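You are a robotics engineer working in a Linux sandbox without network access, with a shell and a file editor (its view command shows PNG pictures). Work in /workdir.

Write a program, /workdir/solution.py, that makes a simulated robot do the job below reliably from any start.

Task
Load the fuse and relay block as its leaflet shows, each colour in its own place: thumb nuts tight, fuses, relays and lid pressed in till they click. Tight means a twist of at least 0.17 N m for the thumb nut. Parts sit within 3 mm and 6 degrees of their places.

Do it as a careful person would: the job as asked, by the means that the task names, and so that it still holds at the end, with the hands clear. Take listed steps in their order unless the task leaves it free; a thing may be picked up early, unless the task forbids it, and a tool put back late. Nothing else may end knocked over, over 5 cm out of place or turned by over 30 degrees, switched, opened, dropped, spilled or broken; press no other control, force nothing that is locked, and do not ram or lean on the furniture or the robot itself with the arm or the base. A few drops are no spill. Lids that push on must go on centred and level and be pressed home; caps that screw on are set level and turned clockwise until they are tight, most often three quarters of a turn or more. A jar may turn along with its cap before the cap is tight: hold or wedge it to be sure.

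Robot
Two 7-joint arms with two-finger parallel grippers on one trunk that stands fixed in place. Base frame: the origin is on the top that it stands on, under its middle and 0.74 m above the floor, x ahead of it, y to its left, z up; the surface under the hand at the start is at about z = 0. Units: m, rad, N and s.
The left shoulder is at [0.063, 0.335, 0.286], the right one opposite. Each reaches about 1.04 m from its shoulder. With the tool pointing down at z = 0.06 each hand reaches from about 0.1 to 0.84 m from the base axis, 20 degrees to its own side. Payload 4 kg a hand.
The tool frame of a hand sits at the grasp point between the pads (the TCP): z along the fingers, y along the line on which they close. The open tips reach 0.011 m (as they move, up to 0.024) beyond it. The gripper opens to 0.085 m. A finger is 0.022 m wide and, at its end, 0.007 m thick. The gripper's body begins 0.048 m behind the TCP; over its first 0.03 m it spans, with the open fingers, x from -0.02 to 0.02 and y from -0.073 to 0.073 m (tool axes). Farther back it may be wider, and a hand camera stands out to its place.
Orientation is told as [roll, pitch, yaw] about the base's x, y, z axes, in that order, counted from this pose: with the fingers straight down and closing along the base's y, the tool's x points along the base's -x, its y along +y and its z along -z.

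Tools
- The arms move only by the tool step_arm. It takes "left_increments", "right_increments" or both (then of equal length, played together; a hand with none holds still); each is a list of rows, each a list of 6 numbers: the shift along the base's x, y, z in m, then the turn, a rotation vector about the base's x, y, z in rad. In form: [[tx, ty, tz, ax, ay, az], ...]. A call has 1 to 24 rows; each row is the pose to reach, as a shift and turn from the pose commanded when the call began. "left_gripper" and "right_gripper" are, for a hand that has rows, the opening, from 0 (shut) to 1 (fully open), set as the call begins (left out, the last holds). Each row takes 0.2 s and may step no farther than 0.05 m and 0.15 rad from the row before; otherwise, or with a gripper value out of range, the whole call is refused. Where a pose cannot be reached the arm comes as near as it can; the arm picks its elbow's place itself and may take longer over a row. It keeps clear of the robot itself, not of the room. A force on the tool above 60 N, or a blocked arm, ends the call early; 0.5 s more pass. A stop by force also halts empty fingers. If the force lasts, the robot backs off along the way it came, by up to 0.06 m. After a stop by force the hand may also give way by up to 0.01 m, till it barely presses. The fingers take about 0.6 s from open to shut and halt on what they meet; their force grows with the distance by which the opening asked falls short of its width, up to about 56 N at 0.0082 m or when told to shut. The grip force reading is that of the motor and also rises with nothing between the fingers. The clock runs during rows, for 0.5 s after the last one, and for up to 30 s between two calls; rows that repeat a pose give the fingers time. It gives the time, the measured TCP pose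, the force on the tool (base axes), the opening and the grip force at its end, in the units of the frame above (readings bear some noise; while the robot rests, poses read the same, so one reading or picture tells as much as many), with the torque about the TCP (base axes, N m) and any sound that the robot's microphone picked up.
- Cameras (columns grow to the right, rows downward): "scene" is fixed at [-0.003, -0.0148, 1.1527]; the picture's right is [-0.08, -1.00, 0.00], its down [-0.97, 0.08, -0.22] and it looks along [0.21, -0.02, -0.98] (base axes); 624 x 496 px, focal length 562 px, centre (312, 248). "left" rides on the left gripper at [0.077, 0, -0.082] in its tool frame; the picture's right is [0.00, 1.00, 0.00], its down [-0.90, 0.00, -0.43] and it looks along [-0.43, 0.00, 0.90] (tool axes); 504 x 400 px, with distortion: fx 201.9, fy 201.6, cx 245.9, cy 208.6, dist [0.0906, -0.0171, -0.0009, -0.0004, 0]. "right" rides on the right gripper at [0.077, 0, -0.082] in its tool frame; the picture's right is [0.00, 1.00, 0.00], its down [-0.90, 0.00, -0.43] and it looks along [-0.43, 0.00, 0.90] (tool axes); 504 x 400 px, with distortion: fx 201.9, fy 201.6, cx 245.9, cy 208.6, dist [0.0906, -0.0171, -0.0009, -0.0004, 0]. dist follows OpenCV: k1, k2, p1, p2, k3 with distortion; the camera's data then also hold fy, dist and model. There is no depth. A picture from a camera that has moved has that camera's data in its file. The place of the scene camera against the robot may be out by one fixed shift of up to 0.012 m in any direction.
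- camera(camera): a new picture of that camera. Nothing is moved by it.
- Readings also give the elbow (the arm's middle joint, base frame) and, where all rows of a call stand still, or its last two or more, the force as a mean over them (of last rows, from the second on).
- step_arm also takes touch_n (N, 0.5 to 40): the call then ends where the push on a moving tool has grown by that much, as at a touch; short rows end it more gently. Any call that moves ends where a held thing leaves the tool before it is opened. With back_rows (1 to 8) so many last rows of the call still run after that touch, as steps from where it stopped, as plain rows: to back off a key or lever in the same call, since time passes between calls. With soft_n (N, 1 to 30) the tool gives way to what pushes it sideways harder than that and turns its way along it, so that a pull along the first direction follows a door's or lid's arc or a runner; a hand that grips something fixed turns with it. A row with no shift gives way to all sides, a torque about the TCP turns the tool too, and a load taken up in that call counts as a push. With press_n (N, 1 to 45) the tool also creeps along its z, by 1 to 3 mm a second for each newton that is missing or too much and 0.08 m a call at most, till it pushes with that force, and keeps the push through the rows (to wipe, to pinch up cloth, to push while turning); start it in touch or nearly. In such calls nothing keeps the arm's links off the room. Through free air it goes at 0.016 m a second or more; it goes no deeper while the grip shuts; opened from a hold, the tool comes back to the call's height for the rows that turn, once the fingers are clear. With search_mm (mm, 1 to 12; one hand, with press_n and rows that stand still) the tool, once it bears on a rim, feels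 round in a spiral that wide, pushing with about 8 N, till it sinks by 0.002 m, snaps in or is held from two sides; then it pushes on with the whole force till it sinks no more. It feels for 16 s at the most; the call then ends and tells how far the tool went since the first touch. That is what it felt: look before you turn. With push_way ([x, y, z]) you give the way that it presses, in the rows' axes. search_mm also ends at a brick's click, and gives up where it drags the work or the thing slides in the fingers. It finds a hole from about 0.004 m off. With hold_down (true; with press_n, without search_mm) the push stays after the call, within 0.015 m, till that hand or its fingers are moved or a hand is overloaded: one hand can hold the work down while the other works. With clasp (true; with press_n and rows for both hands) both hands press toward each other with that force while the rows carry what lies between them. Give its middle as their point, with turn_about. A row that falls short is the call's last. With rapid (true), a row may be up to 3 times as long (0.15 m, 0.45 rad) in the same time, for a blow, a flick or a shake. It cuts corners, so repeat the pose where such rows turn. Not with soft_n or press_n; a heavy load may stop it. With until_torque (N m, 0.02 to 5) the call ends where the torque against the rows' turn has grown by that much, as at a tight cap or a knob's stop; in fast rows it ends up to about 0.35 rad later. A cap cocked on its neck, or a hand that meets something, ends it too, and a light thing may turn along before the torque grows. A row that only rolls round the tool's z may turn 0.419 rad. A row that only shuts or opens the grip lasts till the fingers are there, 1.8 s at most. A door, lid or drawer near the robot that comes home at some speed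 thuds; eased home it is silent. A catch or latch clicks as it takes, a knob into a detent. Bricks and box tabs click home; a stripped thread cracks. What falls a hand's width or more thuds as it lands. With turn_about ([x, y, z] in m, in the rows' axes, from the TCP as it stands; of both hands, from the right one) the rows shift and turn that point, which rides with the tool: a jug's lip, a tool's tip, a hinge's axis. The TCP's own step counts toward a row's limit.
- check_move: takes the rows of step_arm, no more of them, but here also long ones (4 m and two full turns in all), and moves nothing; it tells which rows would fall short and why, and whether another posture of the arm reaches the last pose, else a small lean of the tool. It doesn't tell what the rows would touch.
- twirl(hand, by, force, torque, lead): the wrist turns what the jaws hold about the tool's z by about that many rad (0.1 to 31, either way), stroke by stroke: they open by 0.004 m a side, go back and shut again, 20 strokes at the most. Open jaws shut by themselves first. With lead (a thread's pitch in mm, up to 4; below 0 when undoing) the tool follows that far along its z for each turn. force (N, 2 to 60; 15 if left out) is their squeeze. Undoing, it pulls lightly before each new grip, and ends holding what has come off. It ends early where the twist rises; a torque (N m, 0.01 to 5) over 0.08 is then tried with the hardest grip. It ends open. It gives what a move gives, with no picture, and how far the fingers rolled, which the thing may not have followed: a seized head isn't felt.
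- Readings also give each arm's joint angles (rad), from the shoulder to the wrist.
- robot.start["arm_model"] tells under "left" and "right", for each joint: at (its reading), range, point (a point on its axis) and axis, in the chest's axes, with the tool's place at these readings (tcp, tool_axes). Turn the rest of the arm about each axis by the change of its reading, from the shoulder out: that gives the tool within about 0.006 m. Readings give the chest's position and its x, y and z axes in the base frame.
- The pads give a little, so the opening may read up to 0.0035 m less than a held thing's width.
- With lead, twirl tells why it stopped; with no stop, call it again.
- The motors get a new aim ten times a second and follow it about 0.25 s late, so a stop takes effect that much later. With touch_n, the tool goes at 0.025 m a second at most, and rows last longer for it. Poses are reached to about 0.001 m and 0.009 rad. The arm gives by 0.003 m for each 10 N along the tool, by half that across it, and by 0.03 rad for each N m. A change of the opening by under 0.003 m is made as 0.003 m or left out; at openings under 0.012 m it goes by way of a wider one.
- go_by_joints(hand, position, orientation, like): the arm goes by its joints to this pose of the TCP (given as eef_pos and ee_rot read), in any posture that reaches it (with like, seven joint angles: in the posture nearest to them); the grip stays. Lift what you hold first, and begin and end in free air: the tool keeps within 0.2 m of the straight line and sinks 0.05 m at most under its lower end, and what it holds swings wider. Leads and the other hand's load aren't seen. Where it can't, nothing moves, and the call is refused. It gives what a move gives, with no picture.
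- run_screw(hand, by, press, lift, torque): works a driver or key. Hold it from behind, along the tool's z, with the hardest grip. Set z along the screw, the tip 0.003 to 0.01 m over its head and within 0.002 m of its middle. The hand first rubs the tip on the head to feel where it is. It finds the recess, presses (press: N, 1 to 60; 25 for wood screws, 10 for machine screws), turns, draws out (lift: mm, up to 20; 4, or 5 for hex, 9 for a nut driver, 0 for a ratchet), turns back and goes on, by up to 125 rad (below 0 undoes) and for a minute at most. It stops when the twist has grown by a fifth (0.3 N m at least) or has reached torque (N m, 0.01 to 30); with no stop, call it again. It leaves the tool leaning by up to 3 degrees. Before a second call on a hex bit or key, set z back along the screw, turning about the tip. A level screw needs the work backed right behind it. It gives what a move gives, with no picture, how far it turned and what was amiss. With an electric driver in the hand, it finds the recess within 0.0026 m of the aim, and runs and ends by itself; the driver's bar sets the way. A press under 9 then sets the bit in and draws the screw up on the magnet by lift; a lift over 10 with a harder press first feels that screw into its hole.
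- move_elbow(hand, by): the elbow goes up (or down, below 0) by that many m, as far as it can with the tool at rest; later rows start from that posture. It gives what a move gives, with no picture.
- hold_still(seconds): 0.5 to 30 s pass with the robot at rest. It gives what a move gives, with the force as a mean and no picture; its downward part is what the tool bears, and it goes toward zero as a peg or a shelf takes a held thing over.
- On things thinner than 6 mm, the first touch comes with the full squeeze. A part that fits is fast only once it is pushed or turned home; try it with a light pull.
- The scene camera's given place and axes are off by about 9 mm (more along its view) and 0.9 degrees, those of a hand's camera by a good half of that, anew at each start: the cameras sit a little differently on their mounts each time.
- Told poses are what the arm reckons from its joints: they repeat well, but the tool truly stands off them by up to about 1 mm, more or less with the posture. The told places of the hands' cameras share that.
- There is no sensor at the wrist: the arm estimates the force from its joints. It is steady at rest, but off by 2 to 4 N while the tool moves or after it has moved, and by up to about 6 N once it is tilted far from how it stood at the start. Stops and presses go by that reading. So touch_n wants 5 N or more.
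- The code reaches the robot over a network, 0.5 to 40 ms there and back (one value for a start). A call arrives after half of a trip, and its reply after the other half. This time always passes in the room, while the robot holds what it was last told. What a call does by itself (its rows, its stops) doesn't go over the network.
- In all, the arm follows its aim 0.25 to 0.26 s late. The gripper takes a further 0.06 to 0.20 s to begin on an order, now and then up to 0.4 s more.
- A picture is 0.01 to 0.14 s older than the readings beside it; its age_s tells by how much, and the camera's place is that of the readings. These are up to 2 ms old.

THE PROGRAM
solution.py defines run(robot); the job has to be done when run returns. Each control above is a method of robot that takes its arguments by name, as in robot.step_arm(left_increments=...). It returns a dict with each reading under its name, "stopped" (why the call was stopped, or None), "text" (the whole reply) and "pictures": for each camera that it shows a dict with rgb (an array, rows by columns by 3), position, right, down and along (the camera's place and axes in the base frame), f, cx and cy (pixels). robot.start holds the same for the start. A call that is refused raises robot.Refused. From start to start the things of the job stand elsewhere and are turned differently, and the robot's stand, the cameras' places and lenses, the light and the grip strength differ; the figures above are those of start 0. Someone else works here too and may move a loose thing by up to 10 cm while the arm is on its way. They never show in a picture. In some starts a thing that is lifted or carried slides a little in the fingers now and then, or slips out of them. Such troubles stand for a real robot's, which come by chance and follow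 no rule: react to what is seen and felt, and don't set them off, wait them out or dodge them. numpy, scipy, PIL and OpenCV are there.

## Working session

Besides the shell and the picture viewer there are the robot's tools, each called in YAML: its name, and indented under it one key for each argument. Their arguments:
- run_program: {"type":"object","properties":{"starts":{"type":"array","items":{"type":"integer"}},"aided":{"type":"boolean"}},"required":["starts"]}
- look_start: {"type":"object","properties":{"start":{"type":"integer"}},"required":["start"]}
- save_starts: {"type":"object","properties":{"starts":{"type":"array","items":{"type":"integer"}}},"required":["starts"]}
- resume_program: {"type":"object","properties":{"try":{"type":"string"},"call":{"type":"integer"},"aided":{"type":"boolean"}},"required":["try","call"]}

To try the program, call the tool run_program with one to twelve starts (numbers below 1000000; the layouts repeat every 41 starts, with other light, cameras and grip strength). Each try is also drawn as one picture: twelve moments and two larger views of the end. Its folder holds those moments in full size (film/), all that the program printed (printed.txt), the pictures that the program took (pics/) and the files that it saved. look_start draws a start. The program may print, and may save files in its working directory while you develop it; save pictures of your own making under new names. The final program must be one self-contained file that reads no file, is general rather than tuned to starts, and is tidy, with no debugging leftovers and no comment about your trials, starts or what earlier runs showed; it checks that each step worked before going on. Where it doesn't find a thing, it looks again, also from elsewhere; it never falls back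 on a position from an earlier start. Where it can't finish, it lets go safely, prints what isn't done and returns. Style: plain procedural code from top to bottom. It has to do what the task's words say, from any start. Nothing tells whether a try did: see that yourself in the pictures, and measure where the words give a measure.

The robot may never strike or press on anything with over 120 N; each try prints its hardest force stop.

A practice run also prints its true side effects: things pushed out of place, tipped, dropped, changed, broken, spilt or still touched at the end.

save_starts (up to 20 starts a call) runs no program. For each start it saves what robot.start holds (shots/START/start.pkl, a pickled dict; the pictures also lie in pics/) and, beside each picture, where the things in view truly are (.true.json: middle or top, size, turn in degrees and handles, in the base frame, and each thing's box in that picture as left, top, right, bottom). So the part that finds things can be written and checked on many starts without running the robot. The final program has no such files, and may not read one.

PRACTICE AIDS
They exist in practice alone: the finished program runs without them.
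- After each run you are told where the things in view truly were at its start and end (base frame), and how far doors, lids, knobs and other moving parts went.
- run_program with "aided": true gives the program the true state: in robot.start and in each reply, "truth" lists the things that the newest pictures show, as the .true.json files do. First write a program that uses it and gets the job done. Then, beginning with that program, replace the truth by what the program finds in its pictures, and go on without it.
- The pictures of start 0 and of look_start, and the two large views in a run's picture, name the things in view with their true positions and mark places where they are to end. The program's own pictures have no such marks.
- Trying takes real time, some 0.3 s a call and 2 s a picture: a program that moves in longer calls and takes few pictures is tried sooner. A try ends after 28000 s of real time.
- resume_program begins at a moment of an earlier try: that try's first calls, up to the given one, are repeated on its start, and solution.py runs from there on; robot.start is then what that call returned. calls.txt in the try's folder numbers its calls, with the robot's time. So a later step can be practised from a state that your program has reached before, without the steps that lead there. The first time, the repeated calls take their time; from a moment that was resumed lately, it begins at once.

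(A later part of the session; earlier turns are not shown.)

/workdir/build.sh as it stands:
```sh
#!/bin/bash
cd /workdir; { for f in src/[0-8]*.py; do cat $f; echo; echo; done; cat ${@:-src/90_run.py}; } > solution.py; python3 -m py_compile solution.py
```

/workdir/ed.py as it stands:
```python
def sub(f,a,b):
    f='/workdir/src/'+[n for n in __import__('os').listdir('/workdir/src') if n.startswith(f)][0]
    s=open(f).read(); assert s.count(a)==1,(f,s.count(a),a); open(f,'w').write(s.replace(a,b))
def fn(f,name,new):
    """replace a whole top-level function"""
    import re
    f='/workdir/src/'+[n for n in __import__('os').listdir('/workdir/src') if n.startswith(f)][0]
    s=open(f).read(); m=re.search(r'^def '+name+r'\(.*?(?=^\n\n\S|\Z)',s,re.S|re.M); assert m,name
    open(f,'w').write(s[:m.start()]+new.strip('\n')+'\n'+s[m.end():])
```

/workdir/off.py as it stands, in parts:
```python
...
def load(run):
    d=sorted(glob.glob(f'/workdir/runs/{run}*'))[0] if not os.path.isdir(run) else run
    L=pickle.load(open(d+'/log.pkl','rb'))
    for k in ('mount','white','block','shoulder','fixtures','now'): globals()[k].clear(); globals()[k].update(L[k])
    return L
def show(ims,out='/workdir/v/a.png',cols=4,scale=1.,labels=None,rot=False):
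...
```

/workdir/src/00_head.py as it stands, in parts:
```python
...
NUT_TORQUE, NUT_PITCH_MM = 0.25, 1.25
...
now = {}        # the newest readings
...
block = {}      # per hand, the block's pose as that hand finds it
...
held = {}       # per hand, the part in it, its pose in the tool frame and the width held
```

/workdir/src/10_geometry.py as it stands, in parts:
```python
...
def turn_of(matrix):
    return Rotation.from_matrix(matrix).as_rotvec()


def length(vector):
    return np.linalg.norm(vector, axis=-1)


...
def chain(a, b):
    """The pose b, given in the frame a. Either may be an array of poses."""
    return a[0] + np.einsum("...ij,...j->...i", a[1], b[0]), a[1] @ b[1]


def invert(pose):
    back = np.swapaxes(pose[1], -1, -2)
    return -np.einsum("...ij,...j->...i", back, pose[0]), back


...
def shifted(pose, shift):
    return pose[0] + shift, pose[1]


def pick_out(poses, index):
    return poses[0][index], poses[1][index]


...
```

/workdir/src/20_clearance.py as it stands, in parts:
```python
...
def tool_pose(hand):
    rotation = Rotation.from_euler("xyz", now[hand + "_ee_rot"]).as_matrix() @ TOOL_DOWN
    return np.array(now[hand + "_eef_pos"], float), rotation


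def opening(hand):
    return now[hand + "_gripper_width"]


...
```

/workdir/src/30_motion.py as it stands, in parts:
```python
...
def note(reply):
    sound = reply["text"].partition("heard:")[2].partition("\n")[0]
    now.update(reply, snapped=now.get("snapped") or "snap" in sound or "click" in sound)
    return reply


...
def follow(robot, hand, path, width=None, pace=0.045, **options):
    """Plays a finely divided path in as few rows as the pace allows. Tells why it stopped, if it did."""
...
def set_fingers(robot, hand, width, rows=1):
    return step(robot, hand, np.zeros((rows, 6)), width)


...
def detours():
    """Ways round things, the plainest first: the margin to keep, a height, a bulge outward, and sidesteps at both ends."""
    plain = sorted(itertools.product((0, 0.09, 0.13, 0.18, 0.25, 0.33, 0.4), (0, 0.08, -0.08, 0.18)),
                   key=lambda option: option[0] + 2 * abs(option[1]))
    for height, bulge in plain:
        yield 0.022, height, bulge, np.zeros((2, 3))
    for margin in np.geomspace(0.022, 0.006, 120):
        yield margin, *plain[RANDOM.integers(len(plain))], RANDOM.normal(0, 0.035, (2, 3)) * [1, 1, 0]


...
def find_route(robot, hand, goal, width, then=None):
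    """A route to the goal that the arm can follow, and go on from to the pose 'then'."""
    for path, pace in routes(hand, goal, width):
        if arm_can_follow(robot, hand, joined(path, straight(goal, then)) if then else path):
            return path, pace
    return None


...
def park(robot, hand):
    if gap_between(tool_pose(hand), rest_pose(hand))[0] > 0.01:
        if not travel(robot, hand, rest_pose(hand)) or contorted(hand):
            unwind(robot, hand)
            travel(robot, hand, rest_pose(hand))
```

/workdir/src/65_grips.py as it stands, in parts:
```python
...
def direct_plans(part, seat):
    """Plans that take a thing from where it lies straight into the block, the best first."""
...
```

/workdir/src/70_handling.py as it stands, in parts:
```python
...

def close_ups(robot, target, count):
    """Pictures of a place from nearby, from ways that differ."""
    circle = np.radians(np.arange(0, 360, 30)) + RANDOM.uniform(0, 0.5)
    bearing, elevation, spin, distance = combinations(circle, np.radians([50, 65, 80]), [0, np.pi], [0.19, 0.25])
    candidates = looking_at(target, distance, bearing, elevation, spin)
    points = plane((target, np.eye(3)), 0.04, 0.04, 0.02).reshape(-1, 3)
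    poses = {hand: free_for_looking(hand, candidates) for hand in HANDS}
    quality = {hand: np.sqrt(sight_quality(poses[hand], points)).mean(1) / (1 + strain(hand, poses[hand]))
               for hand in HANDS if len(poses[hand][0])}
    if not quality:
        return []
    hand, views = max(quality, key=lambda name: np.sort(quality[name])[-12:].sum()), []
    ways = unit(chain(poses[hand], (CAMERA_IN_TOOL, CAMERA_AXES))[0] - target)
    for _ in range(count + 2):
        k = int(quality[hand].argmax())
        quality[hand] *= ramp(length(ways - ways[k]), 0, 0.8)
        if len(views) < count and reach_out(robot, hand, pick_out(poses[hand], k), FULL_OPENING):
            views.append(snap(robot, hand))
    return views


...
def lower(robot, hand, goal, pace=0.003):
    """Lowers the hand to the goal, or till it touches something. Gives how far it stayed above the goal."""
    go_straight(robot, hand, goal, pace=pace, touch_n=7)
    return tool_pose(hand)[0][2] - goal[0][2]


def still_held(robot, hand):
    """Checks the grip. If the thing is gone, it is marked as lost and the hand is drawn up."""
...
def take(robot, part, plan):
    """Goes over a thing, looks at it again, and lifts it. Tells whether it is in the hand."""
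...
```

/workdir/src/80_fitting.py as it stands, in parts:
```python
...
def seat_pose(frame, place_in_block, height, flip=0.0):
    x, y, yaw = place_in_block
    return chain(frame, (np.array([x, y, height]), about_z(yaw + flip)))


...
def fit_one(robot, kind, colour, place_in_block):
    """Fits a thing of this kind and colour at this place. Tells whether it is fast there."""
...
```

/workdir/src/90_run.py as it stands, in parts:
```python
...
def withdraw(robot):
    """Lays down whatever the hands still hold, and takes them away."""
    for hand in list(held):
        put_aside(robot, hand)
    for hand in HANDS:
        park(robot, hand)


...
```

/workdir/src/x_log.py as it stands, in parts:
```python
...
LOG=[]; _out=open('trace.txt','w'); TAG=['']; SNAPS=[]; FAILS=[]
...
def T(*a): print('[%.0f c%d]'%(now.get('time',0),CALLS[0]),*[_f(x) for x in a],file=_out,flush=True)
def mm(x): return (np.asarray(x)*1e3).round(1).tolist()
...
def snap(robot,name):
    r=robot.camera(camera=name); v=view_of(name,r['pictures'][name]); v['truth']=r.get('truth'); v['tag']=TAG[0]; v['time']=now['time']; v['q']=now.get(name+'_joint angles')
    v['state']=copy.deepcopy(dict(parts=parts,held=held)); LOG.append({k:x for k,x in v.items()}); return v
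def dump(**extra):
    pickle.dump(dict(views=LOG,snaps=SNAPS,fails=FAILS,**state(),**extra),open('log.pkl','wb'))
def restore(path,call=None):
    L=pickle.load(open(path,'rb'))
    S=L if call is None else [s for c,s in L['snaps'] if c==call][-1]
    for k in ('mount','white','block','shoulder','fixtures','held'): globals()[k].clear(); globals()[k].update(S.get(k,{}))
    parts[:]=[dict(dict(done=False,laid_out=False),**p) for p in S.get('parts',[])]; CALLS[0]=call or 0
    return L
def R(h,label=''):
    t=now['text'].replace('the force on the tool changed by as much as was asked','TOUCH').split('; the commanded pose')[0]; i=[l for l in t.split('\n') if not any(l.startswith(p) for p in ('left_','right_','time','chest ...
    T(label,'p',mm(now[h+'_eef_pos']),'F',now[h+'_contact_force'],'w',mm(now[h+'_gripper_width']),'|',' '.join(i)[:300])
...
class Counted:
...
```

```bash
cd /workdir && cat > /tmp/e8.py <<'E'
exec(open('/workdir/ed.py').read())
fn('80','tighten','''
def tighten(robot, hand, height):
    """Runs the held thumb nut down its stud till, after two turns or more, the twist has twice risen to the torque
    asked. Each round begins at this height, which keeps the fingertips off the main fuse. Tells whether it is tight."""
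    start, wide = tool_pose(hand)[0] * [1, 1, 0] + height * Z, held[hand]["width"] + 0.012
    rolled = stops = misses = 0
    for _ in range(12):
        rolled += note(robot.twirl(hand=hand, by=12, force=15, torque=NUT_TORQUE, lead=NUT_PITCH_MM)).get("fingers rolled", 0)
        stops = stops + 1 if rolled > 4 * np.pi and "rose to the torque" in (now["stopped"] or "") else 0
        misses = misses + 1 if opening(hand) < 0.012 else 0
        if stops == 2 or misses == 3:
            break
        if misses:
            set_fingers(robot, hand, wide)
        lower(robot, hand, (start, tool_pose(hand)[1]))
    return stops == 2
''')
E
python3 /tmp/e8.py; for d in runs/021_* runs/023_*; do echo -n "$d "; grep -A1 "== grey lid" $d/trace.txt | tr '\n' ' ' | cut -c1-150; echo; done
```

```text
runs/021_start19 [1741 c819] == grey lid [0.0, 0.0] [1741 c819]   take left direct [393.8, 315.3, 36.0] up[0.0, 0.0, 1.0] v3.0 w14 gap8 tilt0 

runs/021_start2 [1516 c706] == grey lid [0.0, 0.0] [1516 c706]   take left direct [399.8, 492.2, 36.0] up[0.0, 0.0, 1.0] v3.0 w14 gap8 tilt0 

runs/021_start28 [1706 c796] == grey lid [0.0, 0.0] [1706 c796]   take left direct [419.5, 158.5, 36.0] up[0.0, 0.0, 1.0] v3.0 w14 gap8 tilt0 

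runs/021_start4 [1805 c879] == grey lid [0.0, 0.0] [1805 c879]   take left direct [386.8, 559.4, 36.0] up[0.0, 0.0, 1.0] v3.0 w14 gap8 tilt0 

runs/021_start5 [2148 c1083] == grey lid [0.0, 0.0] [2148 c1083]   take left direct [406.9, 260.7, 36.0] up[0.0, 0.0, 1.0] v3.0 w14 gap8 tilt0 

runs/021_start7 [1794 c857] == grey lid [0.0, 0.0] [1794 c857]   take left direct [404.3, 444.6, 36.0] up[0.0, 0.0, 1.0] v3.0 w14 gap8 tilt0 

runs/023_start10 [1776 c790] == grey lid [0.0, 0.0] [1776 c790]   take left direct [389.5, 518.6, 36.0] up[0.0, 0.0, 1.0] v3.0 w14 gap8 tilt0 

runs/023_start11 [1694 c788] == grey lid [0.0, 0.0] [1694 c788]   take left direct [362.2, 449.6, 36.0] up[0.0, 0.0, 1.0] v3.0 w14 gap8 tilt0 

runs/023_start12 [1614 c748] == grey lid [0.0, 0.0] [1614 c748]   take left direct [452.1, 592.6, 36.0] up[0.0, 0.0, 1.0] v3.0 w14 gap8 tilt0 

runs/023_start13 [1754 c799] == grey lid [0.0, 0.0] [1754 c799]   take left direct [408.8, 430.1, 36.0] up[0.0, 0.0, 1.0] v3.0 w14 gap8 tilt0 

runs/023_start14 [1579 c700] == grey lid [0.0, 0.0] [1579 c700]   take left direct [421.1, 439.0, 36.0] up[0.0, 0.0, 1.0] v3.0 w14 gap8 tilt0 

runs/023_start15 
runs/023_start16 [1781 c820] == grey lid [0.0, 0.0] [1781 c820]   take left direct [415.8, 466.5, 36.0] up[0.0, 0.0, 1.0] v3.0 w14 gap8 tilt0 

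runs/023_start18 
runs/023_start20 [2490 c1277] == grey lid [0.0, 0.0] [2490 c1277]   take left direct [372.9, 425.9, 36.0] up[0.0, 0.0, 1.0] v3.0 w14 gap8 tilt0 

runs/023_start6 
runs/023_start8 [1609 c740] == grey lid [0.0, 0.0] [1609 c740]   take left direct [419.5, 329.1, 36.0] up[0.0, 0.0, 1.0] v3.0 w14 gap8 tilt0 

runs/023_start9 
```

```bash
cd /workdir && cat > lid.sh <<'E'
#!/bin/bash
# lid.sh RUN CALL GAP_MM [go]: drop the lid when it is GAP_MM (level) from its place
cat > src/x_lid.py <<F
def run(robot):
    t=time.process_time(); L=restore('/workdir/runs/$1/log.pkl',$2); note(robot.start); robot=Counted(robot)
    try:
        lid=[p for p in parts if p['kind']=='lid'][0]; pl=(0,0,np.pi/2); seat=seat_pose(block['left'],pl,.0735)
        plan=direct_plans(lid,seat)[0]; hand=plan['hand']; take(robot,lid,plan)
        goal=shifted(chain(seat_pose(block[hand],pl,.0735,plan['turn']),invert(held[hand]['pose'])),.06*Z)
        path,pace=find_route(robot,hand,goal,opening(hand))
        k=int(np.argmax(length((path[0]-goal[0])[:,:2])<$3/1e3+1e-4))
        follow(robot,hand,pick_out(path,slice(0,k+1)),pace=pace)
        T('drop at',mm(tool_pose(hand)[0]),mm(goal[0]),turn_of(tool_pose(hand)[1]@goal[1].T))
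        set_fingers(robot,hand,.03,3); R(hand); now[hand+'_gripper_width']=0.; still_held(robot,hand); now[hand+'_gripper_width']=.03
        if '$4'=='go':
            fit_one(robot,'lid','grey',pl); withdraw(robot)
        else:
            near=lid['near']*[1,1,0]+.07*Z
            close_ups(robot,near,6)
            park(robot,hand); snap(robot,'scene')
            T([t for v in LOG for t in v['truth'] if 'lid' in t['name']][-1:])
    except Exception: T(traceback.format_exc()); print('CRASH')
    T('cpu',time.process_time()-t); dump()
F
./build.sh src/90_run.py src/x_log.py src/x_lid.py
E
chmod +x lid.sh; ./lid.sh 023_start14 700 120
```

```text
(no output)
```

resume_program:
  try: "023_start14"
  call: 700
  aided: true

```text
start 14: the program ran to its end; ended at 1631 s after 35 calls; force stops 0; side effects: none; picture: runs/028_start14/film.png
truly, at the start (base frame, m): main fuse middle [0.13, 0.138, 0.007], turned -144.0 degrees; maxi fuse middle [0.461, -0.034, 0.005], turned 58.0 degrees; maxi fuse middle [0.59, -0.226, 0.005], turned -165.0 degrees; maxi fuse middle [0.438, 0.222, 0.005], turned -85.0 degrees; maxi fuse middle [0.187, -0.199, 0.005], turned -166.0 degrees; maxi fuse middle [0.148, -0.278, 0.005], turned -8.0 degrees; maxi fuse middle [0.169, 0.007, 0.005], turned -38.0 degrees; maxi fuse middle [0.176, -0.352, 0.005], turned 1.0 degrees; maxi fuse middle [0.208, -0.11, 0.005], turned -16.0 degrees; plug-in relay middle [0.106, -0.162, 0.011], turned 46.0 degrees; plug-in relay middle [0.5, -0.373, 0.011], turned -108.0 degrees; plug-in relay middle [0.23, -0.428, 0.011], turned -158.0 degrees; plug-in relay middle [0.485, -0.107, 0.011], turned 166.0 degrees; plug-in relay middle [0.466, 0.044, 0.011], turned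 53.0 degrees; plug-in relay middle [0.319, -0.411, 0.011], turned 20.0 degrees; thumb nut middle [0.432, 0.14, 0.013], turned -117.0 degrees
truly, at the end (base frame, m): main fuse middle [0.377, 0.11, 0.059], turned 90.0 degrees; maxi fuse middle [0.274, 0.161, 0.042], turned -90.0 degrees; maxi fuse middle [0.274, 0.133, 0.042], turned -90.0 degrees; maxi fuse middle [0.274, 0.105, 0.042], turned -90.0 degrees; maxi fuse middle [0.274, 0.077, 0.042], turned -90.0 degrees; maxi fuse middle [0.32, 0.161, 0.042], turned -90.0 degrees; maxi fuse middle [0.32, 0.133, 0.042], turned -90.0 degrees; maxi fuse middle [0.32, 0.105, 0.042], turned -90.0 degrees; maxi fuse middle [0.32, 0.077, 0.042], turned -90.0 degrees; plug-in relay middle [0.325, -0.03, 0.046], turned -90.0 degrees; plug-in relay middle [0.374, 0.02, 0.046], turned -90.0 degrees; plug-in relay middle [0.325, 0.02, 0.046], turned -90.0 degrees; plug-in relay middle [0.276, 0.02, 0.046], turned -90.0 degrees; plug-in relay middle [0.276, -0.03, 0.046], turned -90.0 degrees; plug-in relay middle [0.374, -0.03, 0.046], turned -90.0 degrees; thumb nut middle [0.377, 0.086, 0.066], turned 98.0 degrees
```

```bash
cd /workdir && cat runs/028_start14/trace.txt | cut -c1-310; cat > t34.py <<'E'
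exec(open('off.py').read())
L=load(sys.argv[1]); show([v['rgb'] for v in L['views']][1:7],cols=3,scale=.9)
E
python3 t34.py runs/028_start14; ./lid.sh 023_start14 700 40
```

```text
[1579 c700]   take left direct [421.1, 439.0, 36.0] up[0.0, 0.0, 1.0] v3.0 w14 gap8 tilt0
[1583 c703]     refit [-2.4, -3.9, 0.0] 0.3deg fill 0.70 
[1594 c710] drop at [394.6, 158.5, 249.6] [324.6, 60.2, 176.6] [-0.002, 0.003, 0.177]
[1596 c711]  p [394.6, 158.7, 249.6] F [0.7, 1.0, 0.8] w 30.0 | 
[1596 c711]   !lost grey lid [394.6, 158.7, 249.6] True
[1631 c735] []
[1631 c735] cpu 0.6496
```

View /workdir/v/a.png

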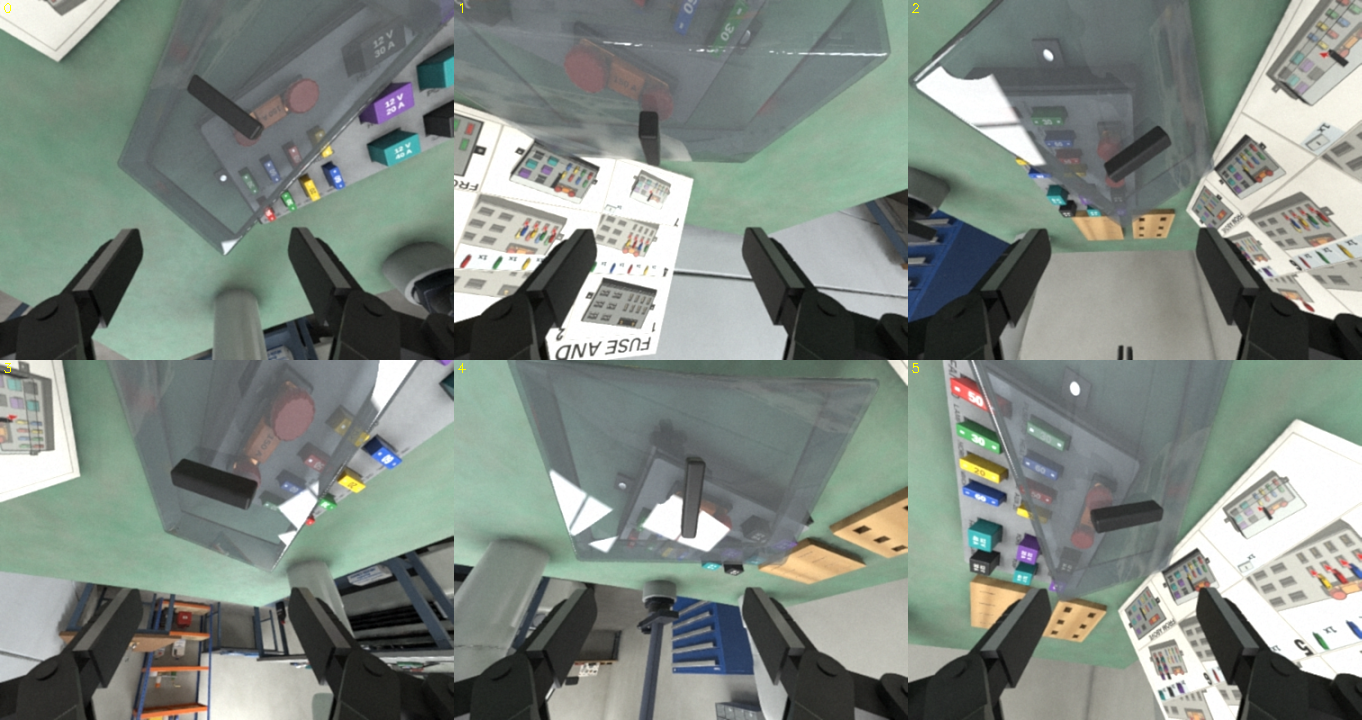

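```bash
cd /workdir && cat > /tmp/e9.py <<'E'
exec(open('/workdir/ed.py').read())
sub('30','(0, 0.09, 0.13, 0.18, 0.25, 0.33, 0.4)','(0, 0.09, 0.11, 0.13, 0.16, 0.19, 0.25, 0.33, 0.4)')
sub('70','def close_ups(robot, target, count):','def close_ups(robot, target, count, distances=(0.19, 0.25)):')
sub('70','[0, np.pi], [0.19, 0.25])','[0, np.pi], distances)')
E
python3 /tmp/e9.py; sed -i "s/+.07\*Z/+.1*Z/; s/close_ups(robot,near,6)/close_ups(robot,near,6,(.26,.31))/" lid.sh; ./lid.sh 023_start14 700 40
```

```text
(no output)
```

resume_program:
  try: "023_start14"
  call: 700

```text
start 14: the program ran to its end; ended at 1629 s after 35 calls; force stops 0; side effects: none; picture: runs/029_start14/film.png
truly, at the start (base frame, m): main fuse middle [0.13, 0.138, 0.007], turned -144.0 degrees; maxi fuse middle [0.461, -0.034, 0.005], turned 58.0 degrees; maxi fuse middle [0.59, -0.226, 0.005], turned -165.0 degrees; maxi fuse middle [0.438, 0.222, 0.005], turned -85.0 degrees; maxi fuse middle [0.187, -0.199, 0.005], turned -166.0 degrees; maxi fuse middle [0.148, -0.278, 0.005], turned -8.0 degrees; maxi fuse middle [0.169, 0.007, 0.005], turned -38.0 degrees; maxi fuse middle [0.176, -0.352, 0.005], turned 1.0 degrees; maxi fuse middle [0.208, -0.11, 0.005], turned -16.0 degrees; plug-in relay middle [0.106, -0.162, 0.011], turned 46.0 degrees; plug-in relay middle [0.5, -0.373, 0.011], turned -108.0 degrees; plug-in relay middle [0.23, -0.428, 0.011], turned -158.0 degrees; plug-in relay middle [0.485, -0.107, 0.011], turned 166.0 degrees; plug-in relay middle [0.466, 0.044, 0.011], turned 53.0 degrees; plug-in relay middle [0.319, -0.411, 0.011], turned 20.0 degrees; thumb nut middle [0.432, 0.14, 0.013], turned -117.0 degrees
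truly, at the end (base frame, m): main fuse middle [0.377, 0.11, 0.059], turned 90.0 degrees; maxi fuse middle [0.274, 0.161, 0.041], turned -90.0 degrees; maxi fuse middle [0.274, 0.133, 0.042], turned -90.0 degrees; maxi fuse middle [0.274, 0.105, 0.042], turned -90.0 degrees; maxi fuse middle [0.274, 0.077, 0.042], turned -90.0 degrees; maxi fuse middle [0.32, 0.161, 0.042], turned -90.0 degrees; maxi fuse middle [0.32, 0.133, 0.042], turned -90.0 degrees; maxi fuse middle [0.32, 0.105, 0.042], turned -90.0 degrees; maxi fuse middle [0.32, 0.077, 0.042], turned -90.0 degrees; plug-in relay middle [0.325, -0.03, 0.046], turned -90.0 degrees; plug-in relay middle [0.374, 0.02, 0.046], turned -90.0 degrees; plug-in relay middle [0.325, 0.02, 0.046], turned -90.0 degrees; plug-in relay middle [0.276, 0.02, 0.046], turned -90.0 degrees; plug-in relay middle [0.276, -0.03, 0.046], turned -90.0 degrees; plug-in relay middle [0.374, -0.03, 0.046], turned -90.0 degrees; thumb nut middle [0.377, 0.086, 0.066], turned 98.0 degrees
CRASH
```

```bash
cd /workdir && cat runs/029_start14/trace.txt | cut -c1-200; sed -i "s/for t in v\['truth'\] if/for t in v['truth'] or [] if/" lid.sh; ./lid.sh 023_start14 700 190
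```

```text
[1579 c700]   take left direct [421.1, 439.0, 36.0] up[0.0, 0.0, 1.0] v3.0 w14 gap8 tilt0
[1583 c703]     refit [-3.0, -3.3, 0.0] 0.3deg fill 0.70 
[1594 c710] drop at [349.9, 88.1, 249.3] [325.5, 60.2, 177.3] [-0.002, -0.002, 0.053]
[1596 c711]       step p [350.0, 88.2, 249.8] F [0.8, 0.8, -0.2] w 30.0 | heard: thud
[1596 c711]  p [350.0, 88.2, 249.8] F [0.8, 0.8, -0.2] w 30.0 | heard: thud
[1596 c711]   !lost grey lid [350.0, 88.2, 249.8] True
[1629 c735] Traceback (most recent call last):
  File "solution.py", line 2010, in run
    T([t for v in LOG for t in v['truth'] if 'lid' in t['name']][-1:])
                               ~^^^^^^^^^
TypeError: 'NoneType' object is not iterable

[1629 c735] cpu 0.6113
```

resume_program:
  try: "023_start14"
  call: 700
  aided: true

```text
start 14: the program ran to its end; ended at 1635 s after 36 calls; force stops 0; side effects: none; picture: runs/030_start14/film.png
truly, at the start (base frame, m): main fuse middle [0.13, 0.138, 0.007], turned -144.0 degrees; maxi fuse middle [0.461, -0.034, 0.005], turned 58.0 degrees; maxi fuse middle [0.59, -0.226, 0.005], turned -165.0 degrees; maxi fuse middle [0.438, 0.222, 0.005], turned -85.0 degrees; maxi fuse middle [0.187, -0.199, 0.005], turned -166.0 degrees; maxi fuse middle [0.148, -0.278, 0.005], turned -8.0 degrees; maxi fuse middle [0.169, 0.007, 0.005], turned -38.0 degrees; maxi fuse middle [0.176, -0.352, 0.005], turned 1.0 degrees; maxi fuse middle [0.208, -0.11, 0.005], turned -16.0 degrees; plug-in relay middle [0.106, -0.162, 0.011], turned 46.0 degrees; plug-in relay middle [0.5, -0.373, 0.011], turned -108.0 degrees; plug-in relay middle [0.23, -0.428, 0.011], turned -158.0 degrees; plug-in relay middle [0.485, -0.107, 0.011], turned 166.0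 degrees; plug-in relay middle [0.466, 0.044, 0.011], turned 53.0 degrees; plug-in relay middle [0.319, -0.411, 0.011], turned 20.0 degrees; thumb nut middle [0.432, 0.14, 0.013], turned -117.0 degrees
truly, at the end (base frame, m): main fuse middle [0.377, 0.11, 0.059], turned 90.0 degrees; maxi fuse middle [0.274, 0.161, 0.041], turned -90.0 degrees; maxi fuse middle [0.274, 0.133, 0.042], turned -90.0 degrees; maxi fuse middle [0.274, 0.105, 0.042], turned -90.0 degrees; maxi fuse middle [0.274, 0.077, 0.042], turned -90.0 degrees; maxi fuse middle [0.32, 0.161, 0.042], turned -90.0 degrees; maxi fuse middle [0.32, 0.133, 0.042], turned -90.0 degrees; maxi fuse middle [0.32, 0.105, 0.042], turned -90.0 degrees; maxi fuse middle [0.32, 0.077, 0.042], turned -90.0 degrees; plug-in relay middle [0.325, -0.03, 0.046], turned -90.0 degrees; plug-in relay middle [0.374, 0.02, 0.046], turned -90.0 degrees; plug-in relay middle [0.325, 0.02, 0.046], turned -90.0 degrees; plug-in relay middle [0.276, 0.02, 0.046], turned -90.0 degrees; plug-in relay middle [0.276, -0.03, 0.046], turned -90.0 degrees; plug-in relay middle [0.374, -0.03, 0.046], turned -90.0 degrees; thumb nut middle [0.377, 0.086, 0.066], turned 98.0 degrees
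```

```bash
cd /workdir && cat runs/030_start14/trace.txt | cut -c1-200; cat > t34.py <<'E'
exec(open('off.py').read())
ims=[]
for r in sys.argv[1:]:
    L=load(r); ims+=[v['rgb'] for v in L['views']][1:5]
show(ims,cols=4,scale=.7)
E
python3 t34.py runs/029_start14 runs/030_start14
```

```text
[1579 c700]   take left direct [421.1, 439.0, 36.0] up[0.0, 0.0, 1.0] v3.0 w14 gap8 tilt0
[1583 c703]     refit [-2.9, -3.4, 0.0] 0.3deg fill 0.70 true-bel [-0.2, 2.4, 0.0] tilt 0 yaw 124.0
[1594 c710] drop at [418.8, 218.4, 250.1] [324.2, 60.2, 177.0] [0.001, -0.004, 0.273]
[1596 c711]  p [418.8, 218.4, 250.1] F [0.5, 0.1, 0.4] w 30.0 | 
[1596 c711]   !lost grey lid [418.8, 218.4, 250.1] True
[1635 c736] [{'name': 'fuse block lid', 'centre': [0.42, 0.191, 0.071], 'size': [0.242, 0.162, 0.072], 'yaw': 111.0, 'tilt': 29, 'foot_top_z': [0.0, 0.142]}]
[1635 c736] cpu 0.5921
```

View /workdir/v/a.png

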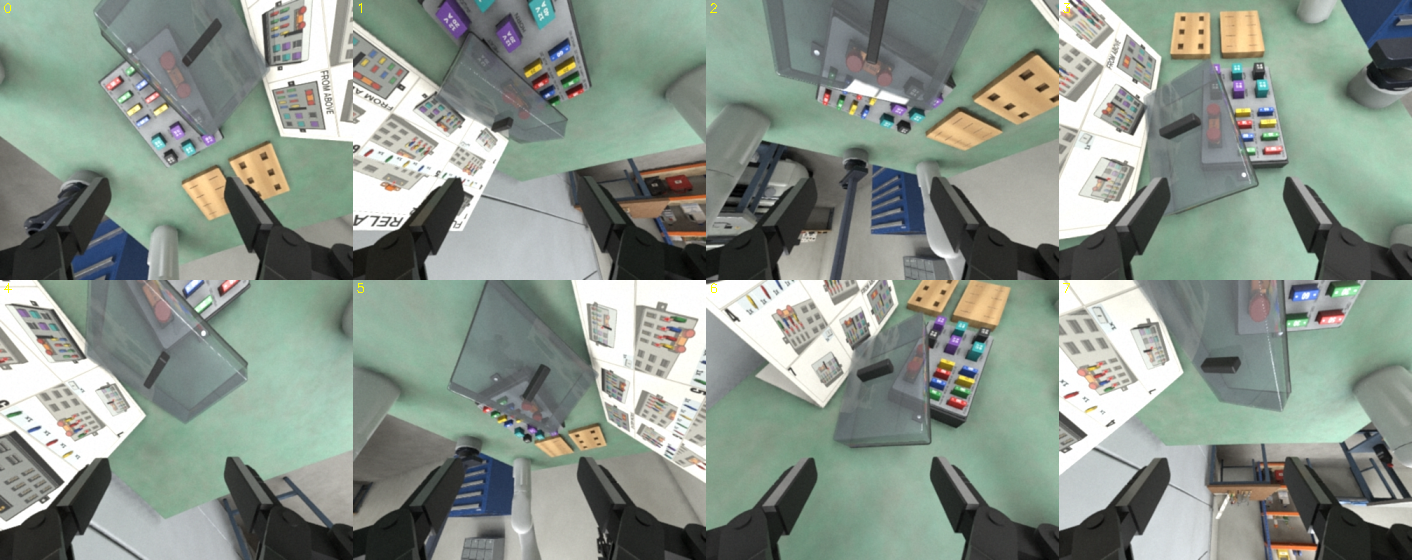

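```bash
cd /workdir; wc -l src/*.py; ls runs | tail -30
```

```text
   113 src/00_head.py
    81 src/10_geometry.py
   111 src/20_clearance.py
   191 src/30_motion.py
   144 src/40_camera.py
   153 src/45_block.py
    94 src/50_shapes.py
   252 src/55_fit.py
    72 src/60_leaflet.py
   216 src/65_grips.py
   202 src/70_handling.py
   165 src/80_fitting.py
    90 src/90_run.py
    37 src/x_base.py
    16 src/x_e10.py
     6 src/x_e11.py
    17 src/x_e12.py
    35 src/x_e2.py
    23 src/x_e3.py
    19 src/x_e4.py
    50 src/x_e5.py
    18 src/x_e6.py
    45 src/x_e7.py
    15 src/x_e8.py
    15 src/x_e9.py
    41 src/x_h.py
    20 src/x_lid.py
    84 src/x_log.py
    14 src/x_res.py
     6 src/x_run.py
  2345 total
019_start2
019_start3
019_start7
020_start3
021_start19
021_start2
021_start28
021_start4
021_start5
021_start7
022_start4
023_start10
023_start11
023_start12
023_start13
023_start14
023_start15
023_start16
023_start18
023_start20
023_start6
023_start8
023_start9
024_start15
025_start9
026_start12
027_start12
028_start14
029_start14
030_start14
```

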